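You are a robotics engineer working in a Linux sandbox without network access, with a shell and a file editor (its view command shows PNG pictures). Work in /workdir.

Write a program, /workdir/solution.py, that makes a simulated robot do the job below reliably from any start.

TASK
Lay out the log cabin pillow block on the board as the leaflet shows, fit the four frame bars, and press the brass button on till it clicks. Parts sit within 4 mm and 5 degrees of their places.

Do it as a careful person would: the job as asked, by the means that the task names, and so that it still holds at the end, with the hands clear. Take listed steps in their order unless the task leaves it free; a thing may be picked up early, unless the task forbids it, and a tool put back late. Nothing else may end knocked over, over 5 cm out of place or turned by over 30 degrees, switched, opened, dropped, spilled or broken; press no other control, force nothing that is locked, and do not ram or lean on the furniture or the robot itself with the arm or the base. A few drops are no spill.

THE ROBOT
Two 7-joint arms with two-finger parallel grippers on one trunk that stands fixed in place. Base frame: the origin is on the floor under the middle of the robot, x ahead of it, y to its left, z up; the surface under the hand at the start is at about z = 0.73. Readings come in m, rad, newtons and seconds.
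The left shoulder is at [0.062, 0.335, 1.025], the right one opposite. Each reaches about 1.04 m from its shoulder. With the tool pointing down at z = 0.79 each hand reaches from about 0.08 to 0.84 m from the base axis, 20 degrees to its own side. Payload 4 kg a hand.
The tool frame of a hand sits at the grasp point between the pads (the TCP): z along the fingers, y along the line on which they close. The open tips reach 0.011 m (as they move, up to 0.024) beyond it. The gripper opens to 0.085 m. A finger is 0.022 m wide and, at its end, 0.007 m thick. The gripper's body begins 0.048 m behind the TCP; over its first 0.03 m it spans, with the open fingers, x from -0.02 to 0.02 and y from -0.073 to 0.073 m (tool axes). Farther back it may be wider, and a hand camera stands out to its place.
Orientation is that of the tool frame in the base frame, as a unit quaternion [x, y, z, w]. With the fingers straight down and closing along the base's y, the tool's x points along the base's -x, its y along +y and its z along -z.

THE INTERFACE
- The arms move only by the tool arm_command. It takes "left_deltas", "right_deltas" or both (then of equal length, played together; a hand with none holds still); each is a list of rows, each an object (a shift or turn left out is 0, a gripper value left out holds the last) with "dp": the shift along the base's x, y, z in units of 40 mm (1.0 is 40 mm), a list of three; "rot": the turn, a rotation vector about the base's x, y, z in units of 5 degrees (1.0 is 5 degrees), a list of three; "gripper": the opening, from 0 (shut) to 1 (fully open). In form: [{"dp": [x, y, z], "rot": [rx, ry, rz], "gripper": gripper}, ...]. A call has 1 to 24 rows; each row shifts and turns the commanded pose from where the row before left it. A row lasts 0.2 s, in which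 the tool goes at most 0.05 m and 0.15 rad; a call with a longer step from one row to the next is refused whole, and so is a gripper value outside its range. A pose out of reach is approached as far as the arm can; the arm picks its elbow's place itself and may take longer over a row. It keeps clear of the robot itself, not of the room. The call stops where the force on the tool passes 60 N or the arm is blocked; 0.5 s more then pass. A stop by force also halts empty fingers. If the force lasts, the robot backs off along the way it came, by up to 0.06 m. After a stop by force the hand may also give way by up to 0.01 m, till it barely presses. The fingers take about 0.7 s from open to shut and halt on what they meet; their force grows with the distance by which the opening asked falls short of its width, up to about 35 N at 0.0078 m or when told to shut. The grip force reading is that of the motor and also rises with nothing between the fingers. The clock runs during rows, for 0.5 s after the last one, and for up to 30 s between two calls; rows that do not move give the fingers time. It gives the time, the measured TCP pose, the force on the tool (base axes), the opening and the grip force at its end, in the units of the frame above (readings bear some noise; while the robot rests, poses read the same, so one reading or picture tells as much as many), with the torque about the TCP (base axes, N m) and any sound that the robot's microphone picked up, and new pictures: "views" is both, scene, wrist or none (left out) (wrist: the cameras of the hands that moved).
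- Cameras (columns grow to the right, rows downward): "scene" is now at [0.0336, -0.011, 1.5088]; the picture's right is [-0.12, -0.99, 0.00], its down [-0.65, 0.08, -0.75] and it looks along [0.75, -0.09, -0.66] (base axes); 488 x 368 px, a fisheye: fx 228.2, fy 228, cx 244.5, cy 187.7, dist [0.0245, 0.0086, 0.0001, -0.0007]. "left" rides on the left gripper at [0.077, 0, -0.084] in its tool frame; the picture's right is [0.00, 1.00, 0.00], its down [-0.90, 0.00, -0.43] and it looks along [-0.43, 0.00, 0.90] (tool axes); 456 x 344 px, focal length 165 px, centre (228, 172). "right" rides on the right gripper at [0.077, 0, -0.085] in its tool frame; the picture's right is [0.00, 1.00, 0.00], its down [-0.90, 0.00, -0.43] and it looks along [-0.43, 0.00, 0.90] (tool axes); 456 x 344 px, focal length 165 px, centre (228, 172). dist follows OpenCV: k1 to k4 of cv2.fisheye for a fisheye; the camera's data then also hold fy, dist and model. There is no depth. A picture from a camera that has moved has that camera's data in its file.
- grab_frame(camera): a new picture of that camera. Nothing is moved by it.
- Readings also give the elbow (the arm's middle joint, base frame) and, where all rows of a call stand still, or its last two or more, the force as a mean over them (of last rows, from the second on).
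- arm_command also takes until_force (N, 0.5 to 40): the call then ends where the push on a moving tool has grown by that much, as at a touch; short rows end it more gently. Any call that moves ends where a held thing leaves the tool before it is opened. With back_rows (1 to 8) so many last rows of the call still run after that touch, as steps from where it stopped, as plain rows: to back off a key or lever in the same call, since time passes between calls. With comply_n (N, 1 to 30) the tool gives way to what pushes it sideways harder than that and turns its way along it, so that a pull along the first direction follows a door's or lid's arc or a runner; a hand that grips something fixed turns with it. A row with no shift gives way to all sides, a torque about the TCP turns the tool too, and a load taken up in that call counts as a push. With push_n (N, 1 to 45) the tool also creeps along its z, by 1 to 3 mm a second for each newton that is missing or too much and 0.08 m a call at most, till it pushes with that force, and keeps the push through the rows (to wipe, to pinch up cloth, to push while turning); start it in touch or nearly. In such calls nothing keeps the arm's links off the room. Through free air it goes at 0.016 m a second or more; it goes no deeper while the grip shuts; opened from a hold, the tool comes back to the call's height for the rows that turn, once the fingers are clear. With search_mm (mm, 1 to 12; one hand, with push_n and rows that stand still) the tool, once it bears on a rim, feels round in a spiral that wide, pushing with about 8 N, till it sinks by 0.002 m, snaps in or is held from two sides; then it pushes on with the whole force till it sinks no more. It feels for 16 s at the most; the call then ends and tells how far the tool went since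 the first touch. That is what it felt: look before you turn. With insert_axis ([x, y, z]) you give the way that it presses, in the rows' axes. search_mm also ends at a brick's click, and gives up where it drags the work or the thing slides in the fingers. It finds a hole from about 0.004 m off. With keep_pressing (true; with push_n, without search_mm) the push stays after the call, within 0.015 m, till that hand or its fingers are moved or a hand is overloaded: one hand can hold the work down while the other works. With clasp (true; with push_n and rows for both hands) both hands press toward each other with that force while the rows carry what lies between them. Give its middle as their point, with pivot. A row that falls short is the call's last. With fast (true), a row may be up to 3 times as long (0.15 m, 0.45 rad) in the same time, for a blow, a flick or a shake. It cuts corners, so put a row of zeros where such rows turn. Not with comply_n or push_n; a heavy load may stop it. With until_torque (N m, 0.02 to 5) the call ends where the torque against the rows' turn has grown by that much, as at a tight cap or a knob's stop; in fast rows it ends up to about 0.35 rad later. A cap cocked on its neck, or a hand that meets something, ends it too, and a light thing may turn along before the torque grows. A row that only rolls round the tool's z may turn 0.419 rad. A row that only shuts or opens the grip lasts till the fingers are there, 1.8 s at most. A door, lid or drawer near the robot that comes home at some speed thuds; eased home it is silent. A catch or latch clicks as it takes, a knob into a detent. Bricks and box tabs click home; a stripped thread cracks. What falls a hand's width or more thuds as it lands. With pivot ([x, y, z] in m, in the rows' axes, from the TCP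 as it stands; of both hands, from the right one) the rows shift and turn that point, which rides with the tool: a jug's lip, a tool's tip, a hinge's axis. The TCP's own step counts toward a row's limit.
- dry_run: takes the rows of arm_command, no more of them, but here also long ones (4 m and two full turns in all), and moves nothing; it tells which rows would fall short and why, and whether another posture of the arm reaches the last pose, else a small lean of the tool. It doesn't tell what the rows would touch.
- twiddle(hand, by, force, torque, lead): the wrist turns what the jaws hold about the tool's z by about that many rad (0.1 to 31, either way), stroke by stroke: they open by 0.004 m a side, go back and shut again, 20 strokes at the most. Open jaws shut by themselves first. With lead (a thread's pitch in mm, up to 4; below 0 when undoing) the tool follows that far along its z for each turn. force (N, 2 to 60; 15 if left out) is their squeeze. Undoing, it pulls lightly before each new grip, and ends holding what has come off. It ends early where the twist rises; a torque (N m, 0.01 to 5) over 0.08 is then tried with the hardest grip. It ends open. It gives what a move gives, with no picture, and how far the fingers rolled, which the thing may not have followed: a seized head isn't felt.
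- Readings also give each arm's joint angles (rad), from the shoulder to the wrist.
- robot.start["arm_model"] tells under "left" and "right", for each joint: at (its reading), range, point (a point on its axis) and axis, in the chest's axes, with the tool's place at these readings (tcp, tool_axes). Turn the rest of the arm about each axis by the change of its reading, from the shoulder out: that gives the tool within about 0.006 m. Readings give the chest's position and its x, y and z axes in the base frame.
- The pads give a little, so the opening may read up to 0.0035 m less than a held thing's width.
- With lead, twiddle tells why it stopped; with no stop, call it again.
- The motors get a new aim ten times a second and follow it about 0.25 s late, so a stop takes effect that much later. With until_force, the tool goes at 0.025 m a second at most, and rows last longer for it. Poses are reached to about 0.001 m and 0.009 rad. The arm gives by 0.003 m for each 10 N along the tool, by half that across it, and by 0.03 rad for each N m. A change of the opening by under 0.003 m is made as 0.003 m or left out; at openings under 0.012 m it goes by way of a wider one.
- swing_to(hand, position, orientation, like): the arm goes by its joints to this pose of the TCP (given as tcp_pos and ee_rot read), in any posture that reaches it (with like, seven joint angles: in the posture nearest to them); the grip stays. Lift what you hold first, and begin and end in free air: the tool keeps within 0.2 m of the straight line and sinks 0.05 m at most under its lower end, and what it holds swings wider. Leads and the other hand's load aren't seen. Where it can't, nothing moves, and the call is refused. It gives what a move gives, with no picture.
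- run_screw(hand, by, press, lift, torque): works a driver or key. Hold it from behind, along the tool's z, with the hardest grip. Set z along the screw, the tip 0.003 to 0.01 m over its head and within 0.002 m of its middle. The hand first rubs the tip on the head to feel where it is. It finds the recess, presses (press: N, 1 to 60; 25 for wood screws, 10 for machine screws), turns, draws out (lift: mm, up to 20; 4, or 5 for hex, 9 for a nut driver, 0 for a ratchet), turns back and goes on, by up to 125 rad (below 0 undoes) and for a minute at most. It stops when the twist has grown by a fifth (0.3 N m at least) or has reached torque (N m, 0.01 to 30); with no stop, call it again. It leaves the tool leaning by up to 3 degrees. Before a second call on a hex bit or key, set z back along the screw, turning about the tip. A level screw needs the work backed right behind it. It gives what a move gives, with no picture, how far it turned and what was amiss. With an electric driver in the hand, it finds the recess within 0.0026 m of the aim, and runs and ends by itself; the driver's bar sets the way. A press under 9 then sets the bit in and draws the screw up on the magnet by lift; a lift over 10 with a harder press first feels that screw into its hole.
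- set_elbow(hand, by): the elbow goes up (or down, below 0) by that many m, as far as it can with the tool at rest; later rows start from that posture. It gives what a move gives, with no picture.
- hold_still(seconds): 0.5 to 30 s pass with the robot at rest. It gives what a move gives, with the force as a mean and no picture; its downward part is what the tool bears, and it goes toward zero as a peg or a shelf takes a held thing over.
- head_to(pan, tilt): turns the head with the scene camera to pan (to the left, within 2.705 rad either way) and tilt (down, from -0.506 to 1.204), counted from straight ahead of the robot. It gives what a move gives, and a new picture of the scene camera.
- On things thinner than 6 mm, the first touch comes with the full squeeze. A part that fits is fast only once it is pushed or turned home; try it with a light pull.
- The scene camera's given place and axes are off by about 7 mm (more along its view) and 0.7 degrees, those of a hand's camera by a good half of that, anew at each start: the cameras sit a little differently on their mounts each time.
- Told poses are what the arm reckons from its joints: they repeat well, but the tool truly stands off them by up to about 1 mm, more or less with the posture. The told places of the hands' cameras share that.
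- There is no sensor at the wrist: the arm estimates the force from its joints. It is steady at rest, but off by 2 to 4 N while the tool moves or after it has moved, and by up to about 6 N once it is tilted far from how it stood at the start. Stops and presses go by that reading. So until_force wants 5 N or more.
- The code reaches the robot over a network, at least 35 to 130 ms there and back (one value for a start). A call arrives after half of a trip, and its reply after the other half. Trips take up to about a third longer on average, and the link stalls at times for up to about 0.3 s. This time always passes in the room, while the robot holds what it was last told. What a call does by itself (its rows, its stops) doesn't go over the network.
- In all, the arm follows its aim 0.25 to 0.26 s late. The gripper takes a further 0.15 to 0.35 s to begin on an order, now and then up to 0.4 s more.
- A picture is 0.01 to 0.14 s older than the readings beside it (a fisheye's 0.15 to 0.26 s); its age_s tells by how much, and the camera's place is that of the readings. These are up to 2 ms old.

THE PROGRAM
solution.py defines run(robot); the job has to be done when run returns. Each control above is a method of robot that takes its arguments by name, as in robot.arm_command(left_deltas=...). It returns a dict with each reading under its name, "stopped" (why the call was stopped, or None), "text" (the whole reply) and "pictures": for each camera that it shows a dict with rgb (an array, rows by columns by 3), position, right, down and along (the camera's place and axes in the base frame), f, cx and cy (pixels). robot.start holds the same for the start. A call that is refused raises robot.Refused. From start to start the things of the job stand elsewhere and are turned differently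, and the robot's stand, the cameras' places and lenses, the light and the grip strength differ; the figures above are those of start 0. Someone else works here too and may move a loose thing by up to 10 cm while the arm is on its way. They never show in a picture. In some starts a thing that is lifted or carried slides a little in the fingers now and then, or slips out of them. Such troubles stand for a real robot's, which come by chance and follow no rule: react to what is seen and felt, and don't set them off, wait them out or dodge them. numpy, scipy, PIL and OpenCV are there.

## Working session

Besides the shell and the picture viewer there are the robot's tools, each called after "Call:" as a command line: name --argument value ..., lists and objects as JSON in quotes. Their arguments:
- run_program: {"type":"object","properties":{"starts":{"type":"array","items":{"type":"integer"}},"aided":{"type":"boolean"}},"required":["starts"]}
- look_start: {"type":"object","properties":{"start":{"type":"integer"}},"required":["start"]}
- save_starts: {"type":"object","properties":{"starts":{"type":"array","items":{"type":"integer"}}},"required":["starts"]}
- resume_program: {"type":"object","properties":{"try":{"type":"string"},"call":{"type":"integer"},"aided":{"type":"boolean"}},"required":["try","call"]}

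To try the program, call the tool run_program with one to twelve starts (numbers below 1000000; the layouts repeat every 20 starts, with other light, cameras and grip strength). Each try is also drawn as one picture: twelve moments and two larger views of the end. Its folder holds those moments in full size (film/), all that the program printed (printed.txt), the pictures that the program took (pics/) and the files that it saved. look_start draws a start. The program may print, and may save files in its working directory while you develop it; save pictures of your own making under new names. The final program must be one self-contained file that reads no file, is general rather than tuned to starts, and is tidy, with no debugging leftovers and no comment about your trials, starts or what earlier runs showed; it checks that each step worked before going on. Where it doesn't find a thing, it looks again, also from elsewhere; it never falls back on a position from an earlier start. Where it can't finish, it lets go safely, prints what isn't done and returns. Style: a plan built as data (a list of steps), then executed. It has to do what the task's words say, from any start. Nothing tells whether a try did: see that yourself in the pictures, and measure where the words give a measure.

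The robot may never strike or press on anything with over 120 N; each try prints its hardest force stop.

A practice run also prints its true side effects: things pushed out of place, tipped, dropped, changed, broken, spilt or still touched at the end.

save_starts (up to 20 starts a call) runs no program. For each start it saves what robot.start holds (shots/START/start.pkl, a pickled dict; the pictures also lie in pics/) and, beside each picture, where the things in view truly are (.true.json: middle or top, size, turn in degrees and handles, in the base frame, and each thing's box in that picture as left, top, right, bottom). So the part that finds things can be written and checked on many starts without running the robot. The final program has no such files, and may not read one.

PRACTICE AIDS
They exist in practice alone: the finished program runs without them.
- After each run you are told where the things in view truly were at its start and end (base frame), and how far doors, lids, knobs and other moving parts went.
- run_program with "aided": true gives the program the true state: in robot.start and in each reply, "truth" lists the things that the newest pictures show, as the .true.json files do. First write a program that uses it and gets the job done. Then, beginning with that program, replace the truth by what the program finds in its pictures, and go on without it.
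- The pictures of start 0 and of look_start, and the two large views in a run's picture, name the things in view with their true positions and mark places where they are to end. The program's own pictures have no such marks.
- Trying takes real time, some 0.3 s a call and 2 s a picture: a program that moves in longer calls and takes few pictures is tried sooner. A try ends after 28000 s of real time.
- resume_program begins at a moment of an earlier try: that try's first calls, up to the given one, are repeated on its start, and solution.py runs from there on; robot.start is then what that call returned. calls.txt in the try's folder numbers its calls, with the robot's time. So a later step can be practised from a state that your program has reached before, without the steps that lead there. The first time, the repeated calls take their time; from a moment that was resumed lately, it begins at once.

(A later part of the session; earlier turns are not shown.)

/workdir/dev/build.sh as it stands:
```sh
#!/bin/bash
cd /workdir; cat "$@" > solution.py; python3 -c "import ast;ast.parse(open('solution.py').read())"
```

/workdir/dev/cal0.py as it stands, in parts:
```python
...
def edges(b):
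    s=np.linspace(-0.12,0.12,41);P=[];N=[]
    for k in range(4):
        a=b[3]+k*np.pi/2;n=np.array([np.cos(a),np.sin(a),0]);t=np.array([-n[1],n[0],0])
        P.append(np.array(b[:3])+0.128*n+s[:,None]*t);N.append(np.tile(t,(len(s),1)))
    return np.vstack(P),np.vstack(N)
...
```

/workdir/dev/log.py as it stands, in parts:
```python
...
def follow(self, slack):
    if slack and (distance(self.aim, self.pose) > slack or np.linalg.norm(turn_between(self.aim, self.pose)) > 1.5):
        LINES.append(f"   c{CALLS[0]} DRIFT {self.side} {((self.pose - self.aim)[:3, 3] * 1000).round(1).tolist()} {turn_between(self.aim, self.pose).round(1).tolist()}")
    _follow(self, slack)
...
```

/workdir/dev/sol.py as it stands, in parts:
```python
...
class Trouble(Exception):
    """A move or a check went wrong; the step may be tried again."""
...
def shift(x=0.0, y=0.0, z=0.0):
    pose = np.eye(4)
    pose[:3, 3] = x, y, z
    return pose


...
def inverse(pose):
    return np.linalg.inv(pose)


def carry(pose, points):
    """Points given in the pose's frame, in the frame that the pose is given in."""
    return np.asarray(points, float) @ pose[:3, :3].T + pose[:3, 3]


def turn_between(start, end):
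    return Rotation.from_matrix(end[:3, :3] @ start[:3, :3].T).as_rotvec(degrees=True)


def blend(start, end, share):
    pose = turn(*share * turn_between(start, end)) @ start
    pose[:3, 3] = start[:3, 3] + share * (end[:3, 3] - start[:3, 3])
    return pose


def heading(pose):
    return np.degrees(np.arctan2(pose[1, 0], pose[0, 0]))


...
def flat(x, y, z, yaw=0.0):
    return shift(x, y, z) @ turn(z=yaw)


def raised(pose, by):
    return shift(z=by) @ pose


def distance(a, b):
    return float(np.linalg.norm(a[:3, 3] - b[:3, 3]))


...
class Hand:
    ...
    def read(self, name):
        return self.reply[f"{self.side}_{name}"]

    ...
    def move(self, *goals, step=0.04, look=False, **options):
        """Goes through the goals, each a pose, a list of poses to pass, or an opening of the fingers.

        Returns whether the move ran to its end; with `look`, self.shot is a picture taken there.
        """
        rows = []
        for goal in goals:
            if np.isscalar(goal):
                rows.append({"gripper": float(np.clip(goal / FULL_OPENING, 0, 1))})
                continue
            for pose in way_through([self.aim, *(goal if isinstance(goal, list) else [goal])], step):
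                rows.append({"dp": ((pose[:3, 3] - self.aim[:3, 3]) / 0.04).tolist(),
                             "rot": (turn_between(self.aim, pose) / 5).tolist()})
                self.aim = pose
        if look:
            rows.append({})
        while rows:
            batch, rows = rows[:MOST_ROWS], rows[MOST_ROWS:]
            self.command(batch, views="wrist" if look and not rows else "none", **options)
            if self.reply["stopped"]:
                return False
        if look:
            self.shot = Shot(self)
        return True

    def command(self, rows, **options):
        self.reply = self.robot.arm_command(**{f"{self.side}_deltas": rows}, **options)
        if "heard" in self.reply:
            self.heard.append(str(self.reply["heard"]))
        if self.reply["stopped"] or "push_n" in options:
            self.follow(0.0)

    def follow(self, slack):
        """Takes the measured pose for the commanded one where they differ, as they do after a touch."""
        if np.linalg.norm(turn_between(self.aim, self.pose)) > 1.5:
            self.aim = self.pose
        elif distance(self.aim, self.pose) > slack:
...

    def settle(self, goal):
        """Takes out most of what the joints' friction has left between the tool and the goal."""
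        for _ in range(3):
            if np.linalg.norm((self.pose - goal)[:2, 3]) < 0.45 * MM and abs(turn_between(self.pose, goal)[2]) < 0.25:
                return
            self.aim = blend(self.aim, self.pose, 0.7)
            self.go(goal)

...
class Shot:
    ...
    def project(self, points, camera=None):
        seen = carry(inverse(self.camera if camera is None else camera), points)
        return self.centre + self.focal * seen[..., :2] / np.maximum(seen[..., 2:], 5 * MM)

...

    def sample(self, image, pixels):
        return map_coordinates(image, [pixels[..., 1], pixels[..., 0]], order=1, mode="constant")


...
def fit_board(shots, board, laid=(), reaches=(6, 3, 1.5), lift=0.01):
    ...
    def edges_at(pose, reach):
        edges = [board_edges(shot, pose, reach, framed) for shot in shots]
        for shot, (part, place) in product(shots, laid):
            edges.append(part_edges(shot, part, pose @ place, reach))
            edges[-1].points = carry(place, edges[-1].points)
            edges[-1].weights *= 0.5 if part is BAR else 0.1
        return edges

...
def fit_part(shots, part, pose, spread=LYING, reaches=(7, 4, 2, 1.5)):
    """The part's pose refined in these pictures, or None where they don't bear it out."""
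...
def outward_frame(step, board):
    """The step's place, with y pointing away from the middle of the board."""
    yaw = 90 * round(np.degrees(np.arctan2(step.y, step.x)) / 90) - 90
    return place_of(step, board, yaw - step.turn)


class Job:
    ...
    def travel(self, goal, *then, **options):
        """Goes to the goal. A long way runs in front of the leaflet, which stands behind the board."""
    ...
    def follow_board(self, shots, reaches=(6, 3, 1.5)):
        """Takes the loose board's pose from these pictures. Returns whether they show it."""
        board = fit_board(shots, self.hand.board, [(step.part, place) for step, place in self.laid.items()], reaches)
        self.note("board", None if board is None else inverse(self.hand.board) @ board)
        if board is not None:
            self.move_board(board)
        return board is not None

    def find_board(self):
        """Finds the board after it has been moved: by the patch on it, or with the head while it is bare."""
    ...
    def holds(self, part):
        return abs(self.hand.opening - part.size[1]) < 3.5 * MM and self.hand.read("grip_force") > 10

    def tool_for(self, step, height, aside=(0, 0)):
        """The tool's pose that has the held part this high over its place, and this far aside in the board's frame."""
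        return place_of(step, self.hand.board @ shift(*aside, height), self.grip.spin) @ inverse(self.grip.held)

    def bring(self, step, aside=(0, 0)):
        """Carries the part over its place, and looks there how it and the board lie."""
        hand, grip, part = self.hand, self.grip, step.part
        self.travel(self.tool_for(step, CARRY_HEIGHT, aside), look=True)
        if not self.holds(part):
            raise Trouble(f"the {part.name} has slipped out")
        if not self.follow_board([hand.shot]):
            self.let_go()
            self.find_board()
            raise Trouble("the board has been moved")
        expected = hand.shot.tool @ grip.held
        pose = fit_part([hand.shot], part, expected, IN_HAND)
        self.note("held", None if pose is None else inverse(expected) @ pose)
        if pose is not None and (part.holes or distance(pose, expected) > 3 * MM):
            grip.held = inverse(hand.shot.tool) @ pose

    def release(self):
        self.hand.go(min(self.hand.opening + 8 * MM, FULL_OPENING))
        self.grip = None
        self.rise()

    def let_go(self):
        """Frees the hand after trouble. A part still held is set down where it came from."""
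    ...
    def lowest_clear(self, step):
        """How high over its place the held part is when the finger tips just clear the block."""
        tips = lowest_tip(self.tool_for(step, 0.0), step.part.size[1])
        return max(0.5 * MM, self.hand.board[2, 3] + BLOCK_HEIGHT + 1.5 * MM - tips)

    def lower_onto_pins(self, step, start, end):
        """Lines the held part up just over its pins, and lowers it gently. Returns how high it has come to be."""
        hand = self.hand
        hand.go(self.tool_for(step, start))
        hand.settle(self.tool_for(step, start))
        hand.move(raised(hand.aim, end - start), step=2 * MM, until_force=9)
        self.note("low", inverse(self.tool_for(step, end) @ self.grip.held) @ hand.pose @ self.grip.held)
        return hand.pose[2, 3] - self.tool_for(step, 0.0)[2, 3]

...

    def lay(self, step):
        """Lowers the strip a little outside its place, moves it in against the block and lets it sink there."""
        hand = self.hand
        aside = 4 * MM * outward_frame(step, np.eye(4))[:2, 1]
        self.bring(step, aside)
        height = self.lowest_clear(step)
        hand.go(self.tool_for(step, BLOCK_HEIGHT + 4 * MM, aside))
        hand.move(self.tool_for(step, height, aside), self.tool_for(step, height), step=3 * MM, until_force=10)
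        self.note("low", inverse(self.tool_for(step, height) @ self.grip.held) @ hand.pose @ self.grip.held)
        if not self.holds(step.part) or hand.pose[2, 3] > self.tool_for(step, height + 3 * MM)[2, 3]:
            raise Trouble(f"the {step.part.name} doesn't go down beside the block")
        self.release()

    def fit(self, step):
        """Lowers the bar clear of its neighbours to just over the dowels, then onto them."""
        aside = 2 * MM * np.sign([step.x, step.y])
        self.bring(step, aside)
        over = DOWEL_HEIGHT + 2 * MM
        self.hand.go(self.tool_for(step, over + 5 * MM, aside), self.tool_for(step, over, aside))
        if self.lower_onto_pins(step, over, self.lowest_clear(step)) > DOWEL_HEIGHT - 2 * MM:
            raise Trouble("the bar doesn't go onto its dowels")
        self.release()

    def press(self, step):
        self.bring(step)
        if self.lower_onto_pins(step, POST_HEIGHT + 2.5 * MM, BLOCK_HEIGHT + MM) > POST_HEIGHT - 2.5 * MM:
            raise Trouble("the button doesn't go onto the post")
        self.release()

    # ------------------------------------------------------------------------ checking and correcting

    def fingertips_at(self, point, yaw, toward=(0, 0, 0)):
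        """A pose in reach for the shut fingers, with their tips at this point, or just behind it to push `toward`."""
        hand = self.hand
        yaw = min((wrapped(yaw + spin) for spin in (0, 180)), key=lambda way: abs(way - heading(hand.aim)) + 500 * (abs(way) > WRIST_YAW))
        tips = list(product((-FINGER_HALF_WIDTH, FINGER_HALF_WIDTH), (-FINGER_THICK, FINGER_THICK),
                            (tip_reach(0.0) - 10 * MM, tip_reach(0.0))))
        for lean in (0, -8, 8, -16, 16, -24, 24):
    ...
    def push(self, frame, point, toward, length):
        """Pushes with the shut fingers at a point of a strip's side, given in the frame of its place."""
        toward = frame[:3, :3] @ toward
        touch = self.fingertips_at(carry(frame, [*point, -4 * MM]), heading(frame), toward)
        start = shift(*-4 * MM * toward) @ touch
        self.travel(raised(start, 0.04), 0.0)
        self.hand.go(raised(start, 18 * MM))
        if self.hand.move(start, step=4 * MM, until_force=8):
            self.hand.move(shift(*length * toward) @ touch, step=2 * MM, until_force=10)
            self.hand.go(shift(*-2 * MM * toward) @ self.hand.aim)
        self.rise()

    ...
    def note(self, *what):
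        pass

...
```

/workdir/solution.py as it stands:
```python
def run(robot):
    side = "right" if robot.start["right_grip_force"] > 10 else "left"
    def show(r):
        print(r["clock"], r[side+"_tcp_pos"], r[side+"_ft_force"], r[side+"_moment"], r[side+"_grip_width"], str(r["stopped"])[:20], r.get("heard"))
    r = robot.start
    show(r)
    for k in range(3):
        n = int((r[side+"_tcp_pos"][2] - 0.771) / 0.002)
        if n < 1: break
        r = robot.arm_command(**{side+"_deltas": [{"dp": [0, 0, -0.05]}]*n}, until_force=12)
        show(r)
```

View /workdir/dev/t.png

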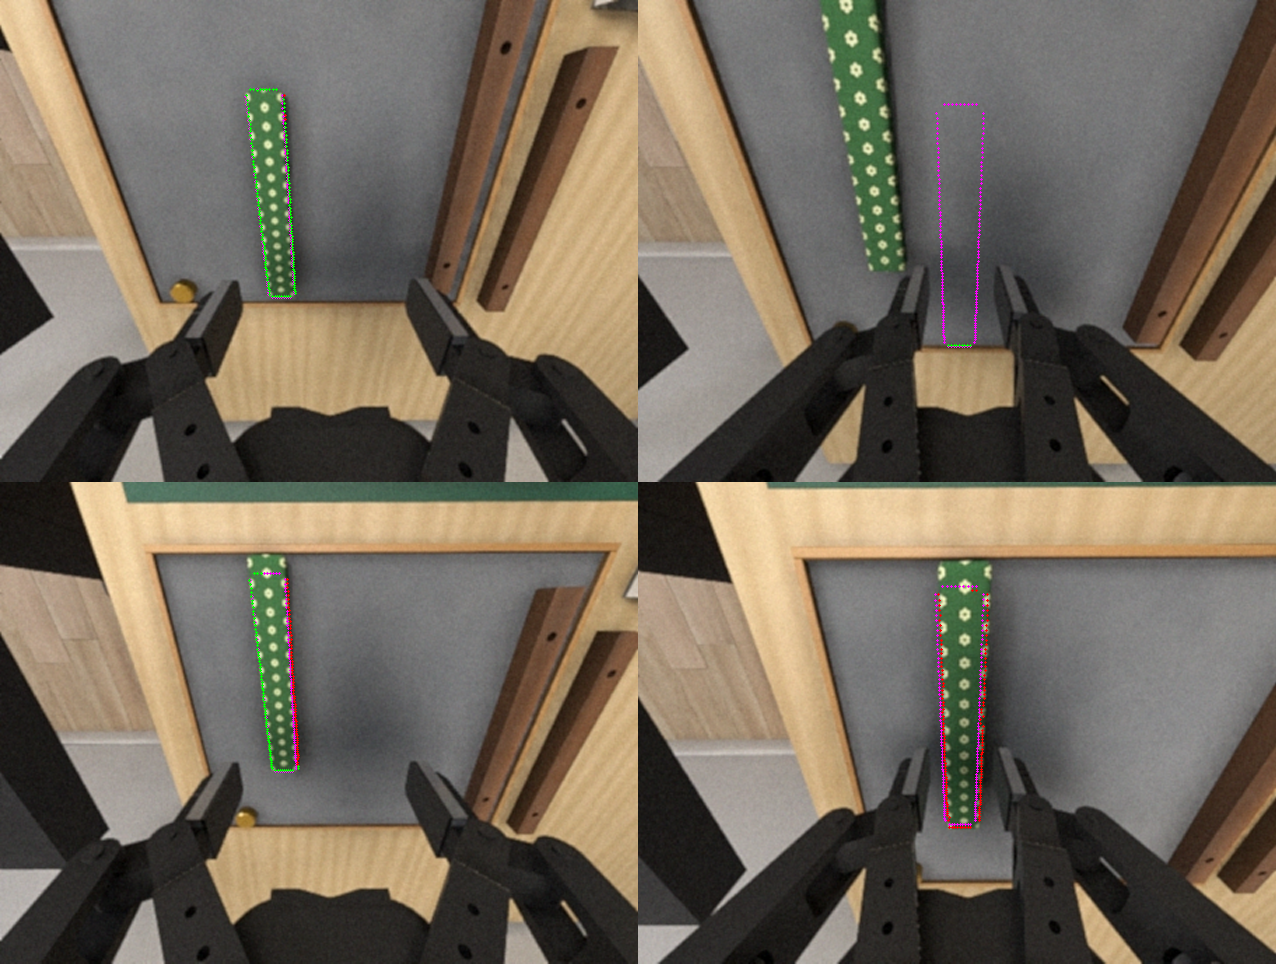

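```bash
cd /workdir; cat > dev/ed.py <<'E'
class Ed:
    def __init__(s,name):
        import glob; s.p=glob.glob(f'/workdir/src/{name}*')[0]; s.s=open(s.p).read()
    def sub(s,old,new):
        assert s.s.count(old)==1,(old,s.s.count(old)); s.s=s.s.replace(old,new); s.w(); return s
    def cut(s,a,b,new):
        assert s.s.count(a)==1,(a,s.s.count(a)); i=s.s.index(a); j=s.s.index(b,i+1) if b else len(s.s); s.s=s.s[:i]+new+s.s[j:]; s.w(); return s
    def w(s): open(s.p,'w').write(s.s)
E
cd dev; python3 - <<'E'
from ed import Ed
Ed('30').cut('        if self.reply["stopped"] or "push_n"','    def settle','''        if self.reply["stopped"]:
            self.follow(MM)

    def follow(self, slack):
        """Takes the measured pose for the commanded one as far as they differ, as they do after a touch."""
        if np.linalg.norm(turn_between(self.aim, self.pose)) > 1.5:
            self.aim = self.pose
        gap = (self.pose - self.aim)[:3, 3]
        self.aim = shift(*gap * (np.abs(gap) > slack)) @ self.aim

    def go(self, *goals, **options):
        """A move through free air."""
        if not self.move(*goals, **options):
            raise Trouble(f"the {self.side} arm stopped: {self.reply['stopped']}")
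        self.follow(2.5 * MM)

''').sub('''            self.aim = blend(self.aim, self.pose, 0.7)
''','''            self.aim = blend(self.aim, self.pose, 0.6)
''')
Ed('40').sub('''    def sample(self, image, pixels):''','''    def blank(self, part, pose):
        """Leaves out of all later measuring what this part hides."""
        half = np.array(part.size) / 2 + 2 * MM
        corners = self.project(carry(pose, list(product(*zip(-half, half)))))
        cv2.fillConvexPoly(self.clear, cv2.convexHull(corners.round().astype(np.int32)), 0)

    def sample(self, image, pixels):''')
Ed('50').sub('''            edges[-1].weights *= 0.5 if part is BAR else 0.1
''','''            edges[-1].weights *= 0.15 if part is BAR else 0.05
''')
j=Ed('80')
j.cut('    def bring(','    def release','''    def bring(self, step, aside=(0, 0)):
        """Carries the part over its place, and looks there how it and the board lie."""
        hand, grip, part = self.hand, self.grip, step.part
        self.travel(self.tool_for(step, CARRY_HEIGHT, aside), look=True)
        if not self.holds(part):
            raise Trouble(f"the {part.name} has slipped out")
        expected = hand.shot.tool @ grip.held
        pose = fit_part([hand.shot], part, expected, IN_HAND)
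        self.note("held", None if pose is None else inverse(expected) @ pose)
        if pose is not None and (part is BAR or distance(pose, expected) > 3.5 * MM):
            grip.held = inverse(hand.shot.tool) @ pose
        hand.shot.blank(part, hand.shot.tool @ grip.held)
        if not self.follow_board([hand.shot]):
            self.let_go()
            self.find_board()
            raise Trouble("the board has been moved")

''')
j.cut('    def lower_onto_pins','    def lay(','''    def lower_onto_pins(self, step, start, end, engaged):
        """Lowers the held part from just over its pins, feeling round for them until it is lower than `engaged`."""
        hand = self.hand
        for along, across in ((0, 0), (1.5, 0), (-1.5, 0), (0, 1.2), (0, -1.2), (3, 0), (-3, 0)):
            over = self.tool_for(step, start)
            over = shift(*flat(0, 0, 0, heading(over))[:3, :2] @ [along * MM, across * MM]) @ over
            hand.go(raised(hand.aim, max(0.0, over[2, 3] - hand.aim[2, 3])), over)
            hand.settle(over)
            height, low = start, raised(hand.aim, end - start)
            for _ in range(4):
                finished = hand.move(low, step=2 * MM, until_force=12)
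                height, before = start + hand.pose[2, 3] - over[2, 3], height
                self.note("low", inverse(self.tool_for(step, 0) @ self.grip.held) @ hand.pose @ self.grip.held)
                if finished or before - height < 0.7 * MM:
                    break
            if not self.holds(step.part):
                raise Trouble(f"the {step.part.name} has slipped out")
            if height < engaged:
                return
        raise Trouble(f"the {step.part.name} doesn't go onto its pins")

    def thread(self, step):
        self.bring(step)
        self.lower_onto_pins(step, POST_HEIGHT + 2.5 * MM, 1.5 * MM, 12 * MM)
        self.release()

''')
j.cut('    def fit(','    # ------------------------------------------------------------------------ checking','''    def fit(self, step):
        """Looks with the bar held over the block, where it hides neither the board's edge nor the dowels."""
        self.bring(step, -45 * MM * outward_frame(step, np.eye(4))[:2, 1])
        aside, over = 2 * MM * np.sign([step.x, step.y]), DOWEL_HEIGHT + 2.5 * MM
        self.hand.go(self.tool_for(step, CARRY_HEIGHT, aside), self.tool_for(step, over, aside), step=0.02)
        self.lower_onto_pins(step, over, self.lowest_clear(step), DOWEL_HEIGHT - 4 * MM)
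        self.release()

    def press(self, step):
        self.bring(step)
        self.lower_onto_pins(step, POST_HEIGHT + 2.5 * MM, BLOCK_HEIGHT + 2 * MM, POST_HEIGHT - 3 * MM)
        self.release()

''')
j.sub('''            self.hand.move(shift(*length * toward) @ touch, step=2 * MM, until_force=10)
''','''            end = shift(*length * toward) @ touch
            if self.hand.move(end, step=2 * MM, until_force=10):
                self.hand.settle(end)
''')
s=open('log.py').read().replace("if slack and (distance(self.aim, self.pose) > slack or","if slack > .002 and (np.abs((self.aim - self.pose)[:3, 3]).max() > slack or")
open('log.py','w').write(s)
E
cd ..; dev/build.sh src/[0-9]*.py dev/log.py; grep -h -E "^17 .* (low|press)" runs/014*/notes.txt | cut -c1-120
cat > dev/sum.sh <<'E'
#!/bin/bash
for d in /workdir/runs/$1*; do echo "== $(basename $d) last: $(tail -1 $d/notes.txt | cut -c1-24) pushes $(( $(grep -c ' seat ' $d/notes.txt) - 19 )) lows $(grep -c ' low ' $d/notes.txt)"; grep -E "TROUBLE| moved |HEARD|DRIFT|(view|loose|found|board) +None" $d/notes.txt | grep -v "HEARD snap STOP None" | grep -v "DRIFT.*-\(1[0-9]\|[5-9]\)\.[0-9]\] " | sed -e 's/None (.*) #/#/; s/None (.*//' | cut -c1-${2:-130} | head -${3:-14}; done
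E
chmod +x dev/sum.sh
```

```text
17 r t732 c349 low    [0.1, -0.2, 0.7] [-0.1, 0.1, 0.1] ('None', [-0.1, 0.7, 3.3], 0.0232)
17 r t750 c358 press  [0.0, 0.0, 28.4] [0.0, 0.0, 0.0] ('None', [-5.3, -2.9, 20.2], 0.0)
17 r t1026 c502 low    [0.8, -0.1, 0.8] [-0.1, 0.2, -0.3] ('None', [-0.4, 1.2, 0.3], 0.0236)
17 r t1045 c511 press  [0.0, 0.0, 28.7] [0.0, 0.0, 0.0] ('None', [-5.7, -4.4, 19.3], 0.0)
17 r t732 c340 low    [-0.1, 0.1, 0.8] [-0.1, -0.1, 0.0] ('None', [-2.0, 0.4, 2.2], 0.024)
17 r t753 c350 press  [0.0, 0.0, 28.5] [0.0, 0.0, 0.0] ('None', [-9.8, -7.2, 28.4], 0.0)
```

Call:
run_program --starts '[3,4,6,7,8,9]' --aided true

```text
start 3: the program ran to its end; ended at 798 s after 391 calls; force stops 0; side effects: none; picture: runs/017_start3/film.png
truly, at the start (base frame, m): patchwork board middle [0.424, 0.057, 0.748], turned -89.0 degrees; middle patch middle [0.352, -0.164, 0.745], turned -54.0 degrees; short calico strip middle [0.466, 0.247, 0.745], turned -90.0 degrees; long calico strip middle [0.31, 0.438, 0.745], turned -90.0 degrees; short calico strip middle [0.31, -0.27, 0.745], turned -90.0 degrees; long calico strip middle [0.466, -0.174, 0.745], turned -90.0 degrees; short calico strip middle [0.362, 0.274, 0.745], turned -90.0 degrees; long calico strip middle [0.362, 0.413, 0.745], turned -90.0 degrees; short calico strip middle [0.466, -0.313, 0.745], turned -90.0 degrees; long calico strip middle [0.362, -0.3, 0.745], turned -90.0 degrees; short calico strip middle [0.31, 0.3, 0.745], turned -90.0 degrees; long calico strip middle [0.466, 0.387, 0.745], turned -90.0 degrees; short calico strip middle [0.414, -0.28, 0.745], turned -90.0 degrees; long calico strip middle [0.414, 0.35, 0.745], turned -90.0 degrees; frame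 bar middle [0.518, 0.35, 0.746], turned -90.0 degrees; frame bar middle [0.518, -0.25, 0.746], turned -90.0 degrees
truly, at the end (base frame, m): patchwork board middle [0.431, 0.062, 0.748], turned -89.0 degrees; middle patch middle [0.432, 0.062, 0.75], turned -89.0 degrees; short calico strip middle [0.432, 0.025, 0.75], turned 1.0 degrees; long calico strip middle [0.395, 0.048, 0.75], turned -89.0 degrees; short calico strip middle [0.419, 0.098, 0.75], turned -179.0 degrees; long calico strip middle [0.469, 0.062, 0.75], turned -90.0 degrees; short calico strip middle [0.433, -0.001, 0.75], turned 1.0 degrees; long calico strip middle [0.369, 0.048, 0.75], turned -89.0 degrees; short calico strip middle [0.418, 0.124, 0.75], turned -179.0 degrees; long calico strip middle [0.495, 0.062, 0.75], turned -89.0 degrees; short calico strip middle [0.433, -0.028, 0.75], turned 1.0 degrees; long calico strip middle [0.343, 0.047, 0.75], turned -89.0 degrees; short calico strip middle [0.417, 0.15, 0.75], turned -179.0 degrees; long calico strip middle [0.52, 0.063, 0.75], turned -89.0 degrees; frame bar middle [0.544, 0.074, 0.751], turned -90.0 degrees; frame bar middle [0.443, -0.051, 0.751], turned -179.0 degrees
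troubles 5 moved 1

start 4: the program ran to its end; ended at 595 s after 280 calls; force stops 0; side effects: none; picture: runs/017_start4/film.png
truly, at the start (base frame, m): patchwork board middle [0.46, 0.05, 0.748], turned -90.0 degrees; middle patch middle [0.322, -0.153, 0.745], turned -87.0 degrees; short calico strip middle [0.472, 0.243, 0.745], turned -87.0 degrees; long calico strip middle [0.307, 0.426, 0.745], turned -87.0 degrees; short calico strip middle [0.318, -0.268, 0.745], turned -87.0 degrees; long calico strip middle [0.47, -0.165, 0.745], turned -87.0 degrees; short calico strip middle [0.367, 0.265, 0.745], turned -87.0 degrees; long calico strip middle [0.36, 0.403, 0.745], turned -87.0 degrees; short calico strip middle [0.476, -0.304, 0.745], turned -87.0 degrees; long calico strip middle [0.371, -0.295, 0.745], turned -87.0 degrees; short calico strip middle [0.314, 0.288, 0.745], turned -87.0 degrees; long calico strip middle [0.466, 0.382, 0.745], turned -87.0 degrees; short calico strip middle [0.422, -0.273, 0.745], turned -87.0 degrees; long calico strip middle [0.415, 0.343, 0.745], turned -87.0 degrees; frame bar middle [0.519, 0.348, 0.746], turned -87.0 degrees; frame bar middle [0.525, -0.238, 0.746], turned -87.0 degrees
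truly, at the end (base frame, m): patchwork board middle [0.465, 0.052, 0.748], turned -90.0 degrees; middle patch middle [0.466, 0.051, 0.75], turned -89.0 degrees; short calico strip middle [0.465, 0.014, 0.75], turned 0.0 degrees; long calico strip middle [0.429, 0.037, 0.75], turned -90.0 degrees; short calico strip middle [0.453, 0.087, 0.75], turned -179.0 degrees; long calico strip middle [0.502, 0.05, 0.75], turned -90.0 degrees; short calico strip middle [0.465, -0.012, 0.75], turned 0.0 degrees; long calico strip middle [0.403, 0.036, 0.75], turned -90.0 degrees; short calico strip middle [0.453, 0.113, 0.75], turned -179.0 degrees; long calico strip middle [0.529, 0.05, 0.75], turned -90.0 degrees; short calico strip middle [0.466, -0.039, 0.75], turned 0.0 degrees; long calico strip middle [0.377, 0.036, 0.75], turned -90.0 degrees; short calico strip middle [0.451, 0.139, 0.75], turned -179.0 degrees; long calico strip middle [0.555, 0.049, 0.75], turned -90.0 degrees; frame bar middle [0.519, 0.348, 0.746], turned -87.0 degrees; frame bar middle [0.525, -0.238, 0.746], turned -87.0 degrees
ted(robot))
    ~~~~^^^^^^^^^^^^^^^^
  File "solution.py", line 1272, in run
    job.do(step)
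    ~~~~~~^^^^^^
  File "solution.py", line 1257, in do
    if self.help_home(step, pose):
       ~~~~~~~~~~~~~~^^^^^^^^^^^^
  File "solution.py", line 1229, in help_home
    self.push_home(step, offset)
    ~~~~~~~~~~~~~~^^^^^^^^^^^^^^
  File "solution.py", line 1190, in push_home
    self.push(frame, spots[0], [-end, 0, 0], abs(along))
                     ~~~~~^^^
IndexError: list index out of range

troubles 0 moved 0

start 6: the program ran to its end; ended at 467 s after 202 calls; force stops 0; side effects: none; picture: runs/017_start6/film.png
truly, at the start (base frame, m): patchwork board middle [0.529, 0.057, 0.748], turned -88.0 degrees; middle patch middle [0.437, -0.159, 0.745], turned -159.0 degrees; short calico strip middle [0.575, 0.246, 0.745], turned -89.0 degrees; long calico strip middle [0.417, 0.435, 0.745], turned -89.0 degrees; short calico strip middle [0.41, -0.27, 0.745], turned -90.0 degrees; long calico strip middle [0.566, -0.174, 0.745], turned -90.0 degrees; short calico strip middle [0.471, 0.272, 0.745], turned -89.0 degrees; long calico strip middle [0.469, 0.411, 0.745], turned -89.0 degrees; short calico strip middle [0.566, -0.313, 0.745], turned -90.0 degrees; long calico strip middle [0.462, -0.3, 0.745], turned -90.0 degrees; short calico strip middle [0.419, 0.297, 0.745], turned -89.0 degrees; long calico strip middle [0.574, 0.386, 0.745], turned -89.0 degrees; short calico strip middle [0.514, -0.28, 0.745], turned -90.0 degrees; long calico strip middle [0.522, 0.348, 0.745], turned -89.0 degrees; frame bar middle [0.626, 0.349, 0.746], turned -89.0 degrees; frame bar middle [0.641, -0.245, 0.746], turned -81.0 degrees
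truly, at the end (base frame, m): patchwork board middle [0.529, 0.057, 0.748], turned -88.0 degrees; middle patch middle [0.459, -0.08, 0.751], turned -170.0 degrees; short calico strip middle [0.575, 0.246, 0.745], turned -89.0 degrees; long calico strip middle [0.417, 0.435, 0.745], turned -89.0 degrees; short calico strip middle [0.41, -0.27, 0.745], turned -90.0 degrees; long calico strip middle [0.566, -0.174, 0.745], turned -90.0 degrees; short calico strip middle [0.471, 0.272, 0.745], turned -89.0 degrees; long calico strip middle [0.469, 0.411, 0.745], turned -89.0 degrees; short calico strip middle [0.566, -0.313, 0.745], turned -90.0 degrees; long calico strip middle [0.462, -0.3, 0.745], turned -90.0 degrees; short calico strip middle [0.419, 0.297, 0.745], turned -89.0 degrees; long calico strip middle [0.574, 0.386, 0.745], turned -89.0 degrees; short calico strip middle [0.514, -0.28, 0.745], turned -90.0 degrees; long calico strip middle [0.522, 0.348, 0.745], turned -89.0 degrees; frame bar middle [0.626, 0.349, 0.746], turned -89.0 degrees; frame bar middle [0.641, -0.245, 0.746], turned -81.0 degrees
Traceback (most recent call last):
  File "solution.py", line 1313, in run
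    _run(Counted(robot))
    ~~~~^^^^^^^^^^^^^^^^
  File "solution.py", line 1272, in run
    job.do(step)
    ~~~~~~^^^^^^
  File "solution.py", line 1265, in do
    raise Trouble(f"the {step.part.name} won't go into its place")
<run_path>.Trouble: the middle patch won't go into its place

troubles 16 moved 15

start 7: the program ran to its end; ended at 42 s after 16 calls; force stops 0; side effects: none; picture: runs/017_start7/film.png
truly, at the start (base frame, m): patchwork board middle [0.492, 0.055, 0.748], turned -91.0 degrees; middle patch middle [0.451, -0.137, 0.745], turned -84.0 degrees; short calico strip middle [0.513, 0.244, 0.745], turned -89.0 degrees; long calico strip middle [0.355, 0.433, 0.745], turned -89.0 degrees; short calico strip middle [0.372, -0.263, 0.745], turned -90.0 degrees; long calico strip middle [0.528, -0.168, 0.745], turned -90.0 degrees; short calico strip middle [0.409, 0.27, 0.745], turned -89.0 degrees; long calico strip middle [0.407, 0.409, 0.745], turned -89.0 degrees; short calico strip middle [0.527, -0.307, 0.745], turned -90.0 degrees; long calico strip middle [0.423, -0.294, 0.745], turned -90.0 degrees; short calico strip middle [0.357, 0.295, 0.745], turned -89.0 degrees; long calico strip middle [0.512, 0.384, 0.745], turned -89.0 degrees; short calico strip middle [0.476, -0.274, 0.745], turned -90.0 degrees; long calico strip middle [0.46, 0.346, 0.745], turned -89.0 degrees; frame bar middle [0.564, 0.348, 0.746], turned -89.0 degrees; frame bar middle [0.717, -0.284, 0.739], turned 97.0 degrees
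truly, at the end (base frame, m): patchwork board middle [0.545, 0.064, 0.748], turned -90.0 degrees; middle patch middle [0.451, -0.137, 0.745], turned -84.0 degrees; short calico strip middle [0.513, 0.244, 0.745], turned -89.0 degrees; long calico strip middle [0.355, 0.433, 0.745], turned -89.0 degrees; short calico strip middle [0.372, -0.263, 0.745], turned -90.0 degrees; long calico strip middle [0.528, -0.168, 0.745], turned -90.0 degrees; short calico strip middle [0.409, 0.27, 0.745], turned -89.0 degrees; long calico strip middle [0.407, 0.409, 0.745], turned -89.0 degrees; short calico strip middle [0.527, -0.307, 0.745], turned -90.0 degrees; long calico strip middle [0.423, -0.294, 0.745], turned -90.0 degrees; short calico strip middle [0.357, 0.295, 0.745], turned -89.0 degrees; long calico strip middle [0.512, 0.384, 0.745], turned -89.0 degrees; short calico strip middle [0.476, -0.274, 0.745], turned -90.0 degrees; long calico strip middle [0.46, 0.346, 0.745], turned -89.0 degrees; frame bar middle [0.564, 0.348, 0.746], turned -89.0 degrees; frame bar middle [0.717, -0.284, 0.739], turned 97.0 degrees
Traceback (most recent call last):
  File "solution.py", line 1313, in run
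    _run(Counted(robot))
    ~~~~^^^^^^^^^^^^^^^^
  File "solution.py", line 1270, in run
    job.prepare()
    ~~~~~~~~~~~^^
  File "solution.py", line 823, in prepare
    self.measure_board()
    ~~~~~~~~~~~~~~~~~~^^
  File "solution.py", line 844, in measure_board
    raise Trouble("the board isn't where the head saw it")
<run_path>.Trouble: the board isn't where the head saw it

troubles 0 moved 0

start 8: the program ran to its end; ended at 462 s after 217 calls; force stops 0; side effects: none; picture: runs/017_start8/film.png
truly, at the start (base frame, m): patchwork board middle [0.397, 0.001, 0.748], turned -89.0 degrees; middle patch middle [0.288, -0.214, 0.745], turned -150.0 degrees; short calico strip middle [0.406, 0.194, 0.745], turned -90.0 degrees; long calico strip middle [0.249, 0.385, 0.745], turned -90.0 degrees; short calico strip middle [0.253, -0.308, 0.745], turned -94.0 degrees; long calico strip middle [0.415, -0.224, 0.745], turned -94.0 degrees; short calico strip middle [0.302, 0.221, 0.745], turned -90.0 degrees; long calico strip middle [0.301, 0.36, 0.745], turned -90.0 degrees; short calico strip middle [0.405, -0.362, 0.745], turned -94.0 degrees; long calico strip middle [0.302, -0.342, 0.745], turned -94.0 degrees; short calico strip middle [0.25, 0.247, 0.745], turned -90.0 degrees; long calico strip middle [0.405, 0.334, 0.745], turned -90.0 degrees; short calico strip middle [0.356, -0.326, 0.745], turned -94.0 degrees; long calico strip middle [0.353, 0.297, 0.745], turned -90.0 degrees; frame bar middle [0.457, 0.297, 0.746], turned -90.0 degrees; frame bar middle [0.462, -0.303, 0.746], turned -94.0 degrees
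truly, at the end (base frame, m): patchwork board middle [0.394, -0.003, 0.748], turned -89.0 degrees; middle patch middle [0.394, -0.003, 0.75], turned -178.0 degrees; short calico strip middle [0.395, -0.04, 0.75], turned 3.0 degrees; long calico strip middle [0.358, -0.019, 0.75], turned -87.0 degrees; short calico strip middle [0.379, 0.033, 0.75], turned 2.0 degrees; long calico strip middle [0.434, -0.02, 0.75], turned -87.0 degrees; short calico strip middle [0.4, -0.089, 0.75], turned -5.0 degrees; long calico strip middle [0.332, -0.03, 0.75], turned -87.0 degrees; short calico strip middle [0.378, 0.059, 0.75], turned -178.0 degrees; long calico strip middle [0.464, -0.038, 0.75], turned -88.0 degrees; short calico strip middle [0.385, -0.07, 0.766], turned -176.0 degrees; long calico strip middle [0.405, 0.334, 0.745], turned -90.0 degrees; short calico strip middle [0.356, -0.326, 0.745], turned -94.0 degrees; long calico strip middle [0.353, 0.297, 0.745], turned -90.0 degrees; frame bar middle [0.457, 0.297, 0.746], turned -90.0 degrees; frame bar middle [0.462, -0.303, 0.746], turned -94.0 degrees
 884, in rise
    hand.go(raised(hand.aim, max(0.0, hand.board[2, 3] + 0.05 - lowest_tip(hand.aim, hand.opening))), step=0.02)
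    ~~~~~~~^^^^^^^^^^^^^^^^^^^^^^^^^^^^^^^^^^^^^^^^^^^^^^^^^^^^^^^^^^^^^^^^^^^^^^^^^^^^^^^^^^^^^^^^^^^^^^^^^^^^^
  File "solution.py", line 299, in go
    raise Trouble(f"the {self.side} arm stopped: {self.reply['stopped']}")
<run_path>.Trouble: the right arm stopped: stopped in row 2 (right hand): the held thing left the tool; the commanded pose is now the measured one

troubles 2 moved 1

start 9: the program ran to its end; ended at 1141 s after 532 calls; force stops 0; side effects: lc button is still touched; picture: runs/017_start9/film.png
truly, at the start (base frame, m): patchwork board middle [0.448, 0.052, 0.748], turned -91.0 degrees; middle patch middle [0.32, -0.151, 0.745], turned -93.0 degrees; short calico strip middle [0.465, 0.245, 0.745], turned -87.0 degrees; long calico strip middle [0.299, 0.427, 0.745], turned -87.0 degrees; short calico strip middle [0.305, -0.254, 0.745], turned -94.0 degrees; long calico strip middle [0.466, -0.176, 0.745], turned -93.0 degrees; short calico strip middle [0.36, 0.266, 0.745], turned -87.0 degrees; long calico strip middle [0.352, 0.405, 0.745], turned -87.0 degrees; short calico strip middle [0.46, -0.315, 0.745], turned -93.0 degrees; long calico strip middle [0.356, -0.297, 0.745], turned -93.0 degrees; short calico strip middle [0.306, 0.289, 0.745], turned -87.0 degrees; long calico strip middle [0.457, 0.384, 0.745], turned -87.0 degrees; short calico strip middle [0.409, -0.28, 0.745], turned -93.0 degrees; long calico strip middle [0.407, 0.345, 0.745], turned -87.0 degrees; frame bar middle [0.511, 0.35, 0.746], turned -87.0 degrees; frame bar middle [0.514, -0.255, 0.746], turned -93.0 degrees
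truly, at the end (base frame, m): patchwork board middle [0.46, 0.051, 0.748], turned -91.0 degrees; middle patch middle [0.461, 0.051, 0.75], turned -89.0 degrees; short calico strip middle [0.461, 0.014, 0.75], turned 0.0 degrees; long calico strip middle [0.424, 0.039, 0.75], turned -89.0 degrees; short calico strip middle [0.449, 0.089, 0.75], turned 179.0 degrees; long calico strip middle [0.498, 0.051, 0.75], turned -90.0 degrees; short calico strip middle [0.461, -0.012, 0.75], turned 0.0 degrees; long calico strip middle [0.398, 0.04, 0.75], turned -90.0 degrees; short calico strip middle [0.449, 0.115, 0.75], turned 179.0 degrees; long calico strip middle [0.524, 0.05, 0.75], turned -91.0 degrees; short calico strip middle [0.46, -0.038, 0.75], turned -1.0 degrees; long calico strip middle [0.372, 0.038, 0.75], turned -90.0 degrees; short calico strip middle [0.448, 0.14, 0.75], turned 179.0 degrees; long calico strip middle [0.55, 0.05, 0.75], turned -91.0 degrees; frame bar middle [0.348, 0.043, 0.751], turned -91.0 degrees; frame bar middle [0.47, -0.062, 0.751], turned 179.0 degrees
Traceback (most recent call last):
  File "solution.py", line 1313, in run
    _run(Counted(robot))
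    ~~~~^^^^^^^^^^^^^^^^
  File "solution.py", line 1272, in run
    job.do(step)
    ~~~~~~^^^^^^
  File "solution.py", line 1265, in do
    raise Trouble(f"the {step.part.name} won't go into its place")
<run_path>.Trouble: the brass button won't go into its place

troubles 2 moved 0
```

```bash
cd /workdir; dev/sum.sh 017
```

```text
== 017_start3 last: 17 r t793 c390 seat   [- pushes 5 lows 29
15 l t619 c294 TROUBLE the fingers missed the frame bar 
15 l t622 c296 view   #87
15 l t622 c296 moved  [476.0, 332.3, 765.0] yaw 87.0 pitch 0.0 (([1. , 0. , 0. , 0.6]), 0.0) #87
15 l t632 c301 TROUBLE the fingers missed the frame bar 
15 l t642 c307 TROUBLE the fingers missed the frame bar 
15 l t653 c313 TROUBLE the fingers missed the frame bar 
   c340 HEARD None STOP stopped in row 9 (left hand): the held thing left the tool; the commanded pose is now the measured one
15 l t694 c341 TROUBLE the frame bar has slipped out 
== 017_start4 last: 12 l t595 c280 seat   [2 pushes 1 lows 14
== 017_start6 last:  0 r t466 c201 TROUBLE t pushes -19 lows 0
   c32 HEARD None STOP stopped in row 6 (right hand): the held thing left the tool; the commanded pose is now the measured one
 0 r t87 c32 TROUBLE the right arm stopped: stopped in row 6 (right hand): the held thing left the tool; the commanded pose is now
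 0 r t91 c34 view   #2
 0 r t91 c34 moved  [468.0, -81.2, 744.9] yaw 24.0 pitch 0.0 (([0.1, 0. , 0. , 0. ]), 0.0) #2
 0 r t98 c38 TROUBLE the fingers met something beside the middle patch 
 0 r t107 c43 TROUBLE the fingers met something beside the middle patch 
 0 r t116 c48 TROUBLE the fingers met something beside the middle patch 
 0 r t125 c53 TROUBLE the fingers met something beside the middle patch 
 0 r t134 c58 TROUBLE the fingers met something beside the middle patch 
 0 r t143 c63 TROUBLE the fingers met something beside the middle patch 
 0 r t152 c68 TROUBLE the fingers met something beside the middle patch 
 0 r t173 c77 TROUBLE the fingers met something beside the middle patch 
 0 r t182 c82 TROUBLE the fingers met something beside the middle patch 
 0 r t205 c91 found  #32
== 017_start7 last:    c12 DRIFT left [-0.2, pushes -19 lows 0
   c12 DRIFT left [-0.2, -0.4, -3.0] [0.1, 0.1, -0.2]
== 017_start8 last:    c217 HEARD None STOP  pushes -4 lows 9
   c22 DRIFT right [-1.6, 2.5, -1.6] [-0.3, -0.1, 0.2]
   c209 HEARD None STOP stopped in row 16 (right hand): the held thing left the tool; the commanded pose is now the measured one
 9 r t448 c209 TROUBLE the right arm stopped: stopped in row 16 (right hand): the held thing left the tool; the commanded pose is 
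 9 r t451 c211 view   #57
 9 r t451 c211 moved  [381.1, -76.5, 763.9] yaw 177.0 pitch 0.0 (([0. , 0.2, 0.9, 1. ]), 0.35) #57
 9 r t461 c216 TROUBLE the fingers missed the short white strip 
   c217 HEARD None STOP stopped in row 2 (right hand): the held thing left the tool; the commanded pose is now the measured one
== 017_start9 last:    c532 DRIFT left [1.2, pushes 15 lows 29
   c218 DRIFT right [-2.6, 0.4, -0.3] [0.2, 0.1, -0.1]
17 r t725 c349 TROUBLE the brass button doesn't go onto its pins 
17 r t764 c370 loose  #100
17 r t812 c389 found  #112
17 r t817 c390 view   #113
17 r t817 c390 found  #113
17 l t844 c399 TROUBLE the brass button is nowhere to be seen None  #114
   c411 DRIFT left [1.0, 0.3, -21.7] [-0.0, -0.1, -0.3]
   c422 DRIFT left [0.8, 0.1, -21.6] [-0.2, -0.1, -0.4]
   c433 DRIFT left [0.6, 0.2, -21.6] [-0.1, -0.3, -0.1]
   c444 DRIFT left [1.3, 0.7, -21.6] [-0.1, -0.1, -0.2]
   c455 DRIFT left [0.3, -0.0, -21.6] [-0.1, 0.0, -0.1]
   c466 DRIFT left [0.1, 0.7, -21.8] [0.2, -0.0, -0.4]
   c477 DRIFT left [0.4, 0.2, -21.8] [-0.3, -0.2, -0.1]
```

```bash
cd /workdir/runs; grep -E "^ [3-9] " 017_start8/notes.txt | grep -E "held|seat|low |crowd|found|TROU|board" | cut -c1-125 | sed -n '8,70p'
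```

```text
 3 l t213 c92 seat   [-0.3, 0.2, 0.0] [0.0, 0.0, -0.0] ((0.95), (252.0)) #21
 4 r t225 c95 found  [414.6, -224.3, 744.9] yaw 85.6 pitch -0.0 (([1. , 1. , 1. , 0.9]), 0.99) #23
 4 r t225 c95 crowd 0.00 [0.0, -0.0, 23.6] [-180.0, -0.0, -0.0] (([1. , 1. , 1. , 0.9]), 0.99) #23
 4 r t232 c100 held   [1.5, 0.1, -0.7] [0.0, 1.4, 0.1] (([1., 1., 1., 1.]), 0.95) #24
 4 r t232 c100 board  [-0.0, 0.0, 0.0] [-0.0, 0.0, -0.0] ((0.88), (112.0)) #24
 4 r t235 c102 low    [-0.3, -0.4, 0.5] [-0.1, -0.1, -0.1] ('None', [-0.6, -0.9, 0.1], 0.0255)
 4 r t242 c106 found  [433.5, -0.1, 749.9] yaw 90.3 pitch 0.0 (([0.5, 1. , 1. , 1. ]), 0.99) #26
 4 r t242 c106 board  [0.2, 0.2, -0.0] [-0.0, 0.0, 0.0] ((0.87), (305.0)) #26
 4 r t242 c106 seat   [0.6, -0.5, -0.0] [0.0, 0.0, -0.7] ((0.87), (305.0)) #26
 5 l t253 c109 found  [301.1, 220.7, 745.0] yaw 90.5 pitch 0.0 (([1. , 1. , 0.8, 1. ]), 0.98) #28
 5 l t253 c109 crowd 0.00 [0.0, -0.0, 23.6] [-180.0, -0.0, -0.0] (([1. , 1. , 0.8, 1. ]), 0.98) #28
 5 l t262 c114 held   [2.0, 0.1, -0.2] [-0.0, 2.4, 0.0] (([0.4, 1. , 1. , 1. ]), 0.8) #29
 5 l t262 c114 board  [-0.2, -0.6, 0.0] [-0.0, -0.0, -0.0] ((0.84), (133.0)) #29
 5 l t264 c116 low    [0.7, 1.6, 0.3] [-0.2, -0.2, -0.2] ('None', [-2.0, -2.1, -0.2], 0.0255)
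 5 l t272 c120 found  [398.7, -61.7, 750.0] yaw 1.1 pitch 0.0 (([1., 1., 1., 1.]), 0.98) #31
 5 l t272 c120 board  [-0.3, 0.1, -0.0] [-0.0, 0.0, 0.0] ((0.89), (348.0)) #31
 5 l t272 c120 seat   [-0.4, -1.2, -0.0] [-0.0, 0.0, -0.3] ((0.89), (348.0)) #31
 6 l t285 c123 found  [300.8, 359.8, 745.0] yaw 90.4 pitch 0.0 (([1., 1., 1., 1.]), 0.98) #33
 6 l t285 c123 crowd 0.00 [-7.1, -0.0, 24.7] [-178.2, -0.0, -25.1] (([1., 1., 1., 1.]), 0.98) #33
 6 l t292 c128 held   [-0.8, -0.4, -2.1] [0.0, 1.4, -0.2] (([1., 1., 1., 1.]), 0.9) #34
 6 l t292 c128 board  [-0.0, 1.0, -0.0] [-0.0, -0.0, -0.0] ((0.84), (152.0)) #34
 6 l t295 c130 low    [-1.3, -0.1, 0.5] [0.0, -0.0, -0.0] ('None', [-1.3, 1.0, 1.0], 0.0255)
 6 l t303 c134 found  [333.3, -11.9, 750.0] yaw 91.6 pitch -0.0 (([1., 1., 1., 1.]), 0.98) #36
 6 l t303 c134 board  [0.2, -0.3, -0.0] [-0.0, 0.0, -0.0] ((0.87), (395.0)) #36
 6 l t303 c134 seat   [1.9, 0.9, -0.0] [0.0, 0.0, 0.2] ((0.87), (395.0)) #36
 6 l t319 c145 found  [333.5, -12.7, 750.0] yaw 91.4 pitch -0.0 (([1., 1., 1., 1.]), 0.98) #38
 6 l t319 c145 board  [0.0, 0.0, 0.0] [0.0, 0.0, 0.1] ((0.89), (411.0)) #38
 6 l t319 c145 seat   [1.2, 0.8, -0.0] [-0.0, 0.0, -0.0] ((0.89), (411.0)) #38
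 7 r t330 c148 found  [404.2, -362.9, 744.9] yaw 85.5 pitch -0.0 (([1., 1., 1., 1.]), 1.0) #40
 7 r t330 c148 crowd 0.00 [0.0, -0.0, 23.6] [-180.0, -0.0, -0.0] (([1., 1., 1., 1.]), 1.0) #40
 7 r t338 c153 held   [0.6, -0.0, -1.5] [-0.0, 2.2, 0.1] (([1., 1., 1., 1.]), 0.97) #41
 7 r t338 c153 board  [-1.0, 1.3, -0.0] [0.0, 0.0, -0.2] ((0.82), (156.0)) #41
 7 r t341 c155 low    [0.1, -0.8, -0.3] [0.2, 0.2, -0.1] ('None', [-0.5, -0.4, 1.0], 0.0255)
 7 r t349 c159 found  [382.0, 63.8, 749.9] yaw 0.4 pitch -0.0 (([1., 1., 1., 1.]), 1.0) #43
 7 r t349 c159 board  [0.3, -1.4, 0.0] [-0.0, 0.0, 0.1] ((0.84), (447.0)) #43
 7 r t349 c159 seat   [0.1, 0.9, -0.0] [-0.0, 0.0, -0.6] ((0.84), (447.0)) #43
 7 r t364 c169 found  [382.1, 57.3, 749.9] yaw 1.7 pitch -0.0 (([1. , 1. , 1. , 0.6]), 1.0) #45
 7 r t364 c169 board  [0.5, -4.0, 0.0] [-0.0, 0.0, 0.0] ((0.71), (348.0)) #45
 7 r t364 c169 seat   [-0.3, -1.5, 0.0] [-0.0, 0.0, 0.7] ((0.71), (348.0)) #45
 8 r t377 c172 found  [301.4, -341.9, 744.9] yaw 85.5 pitch -0.0 (([1., 1., 1., 1.]), 1.0) #47
 8 r t377 c172 crowd 0.00 [-41.7, -0.0, 31.0] [-179.6, 0.0, 12.6] (([1., 1., 1., 1.]), 1.0) #47
 8 r t385 c177 held   [5.5, 0.3, -1.7] [-0.0, -0.5, 0.0] (([1. , 0.9, 0. , 1. ]), 0.98) #48
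 8 r t385 c177 board  [2.2, 0.2, -0.0] [-0.0, -0.0, -0.0] ((0.77), (109.0)) #48
 8 r t388 c179 low    [-0.6, 0.3, -1.1] [-0.0, 0.0, -0.1] ('None', [-0.2, -2.9, 0.0], 0.0255)
 8 r t395 c183 found  [462.0, -7.5, 749.9] yaw 90.6 pitch 0.0 (([1. , 0.9, 1. , 1. ]), 1.0) #50
 8 r t395 c183 board  [-1.6, -0.3, 0.0] [0.0, 0.0, 0.0] ((0.74), (426.0)) #50
 8 r t395 c183 seat   [4.6, 1.7, -0.0] [-0.0, 0.0, -0.4] ((0.74), (426.0)) #50
 8 r t410 c191 found  [462.1, -3.8, 749.9] yaw 90.5 pitch 0.0 (([1., 1., 1., 1.]), 1.0) #52
 8 r t410 c191 board  [-0.1, 0.0, -0.0] [0.0, 0.0, 0.0] ((0.71), (417.0)) #52
 8 r t410 c191 seat   [0.9, 2.0, -0.0] [-0.0, 0.0, -0.5] ((0.71), (417.0)) #52
 8 r t426 c201 found  [454.7, -3.2, 749.9] yaw 90.9 pitch -0.0 (([0.9, 1. , 1. , 1. ]), 0.99) #54
 8 r t426 c201 board  [-4.1, 0.4, 0.0] [-0.0, 0.0, -0.1] ((0.64), (383.0)) #54
 8 r t426 c201 seat   [0.6, -1.2, -0.0] [-0.0, -0.0, -0.0] ((0.64), (383.0)) #54
 9 r t439 c204 found  [249.4, 245.7, 744.9] yaw 89.9 pitch -0.0 (([1., 1., 1., 1.]), 1.0) #56
 9 r t439 c204 crowd 0.00 [0.0, -0.0, 23.6] [-180.0, -0.0, -0.0] (([1., 1., 1., 1.]), 1.0) #56
 9 r t448 c209 TROUBLE the right arm stopped: stopped in row 16 (right hand): the held thing left the tool; the commanded pos
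 9 r t455 c213 found  [383.9, -77.6, 768.4] yaw -176.2 pitch 4.2 (([1. , 0.8, 1. , 0.9]), 0.99) #59
 9 r t455 c213 board  [0.1, 0.5, -0.0] [-0.0, 0.0, 0.0] ((0.58), (442.0)) #59
 9 r t455 c213 seat   [10.4, -14.9, 18.5] [0.3, -4.2, 2.8] ((0.58), (442.0)) #59
 9 r t455 c213 crowd 0.10 [52.4, -0.0, -2.2] [-173.0, 0.0, 49.6] ((0.58), (442.0)) #59
 9 r t461 c216 TROUBLE the fingers missed the short white strip None ('None', [-1.2, -1.7, 5.3], 0.0)
```

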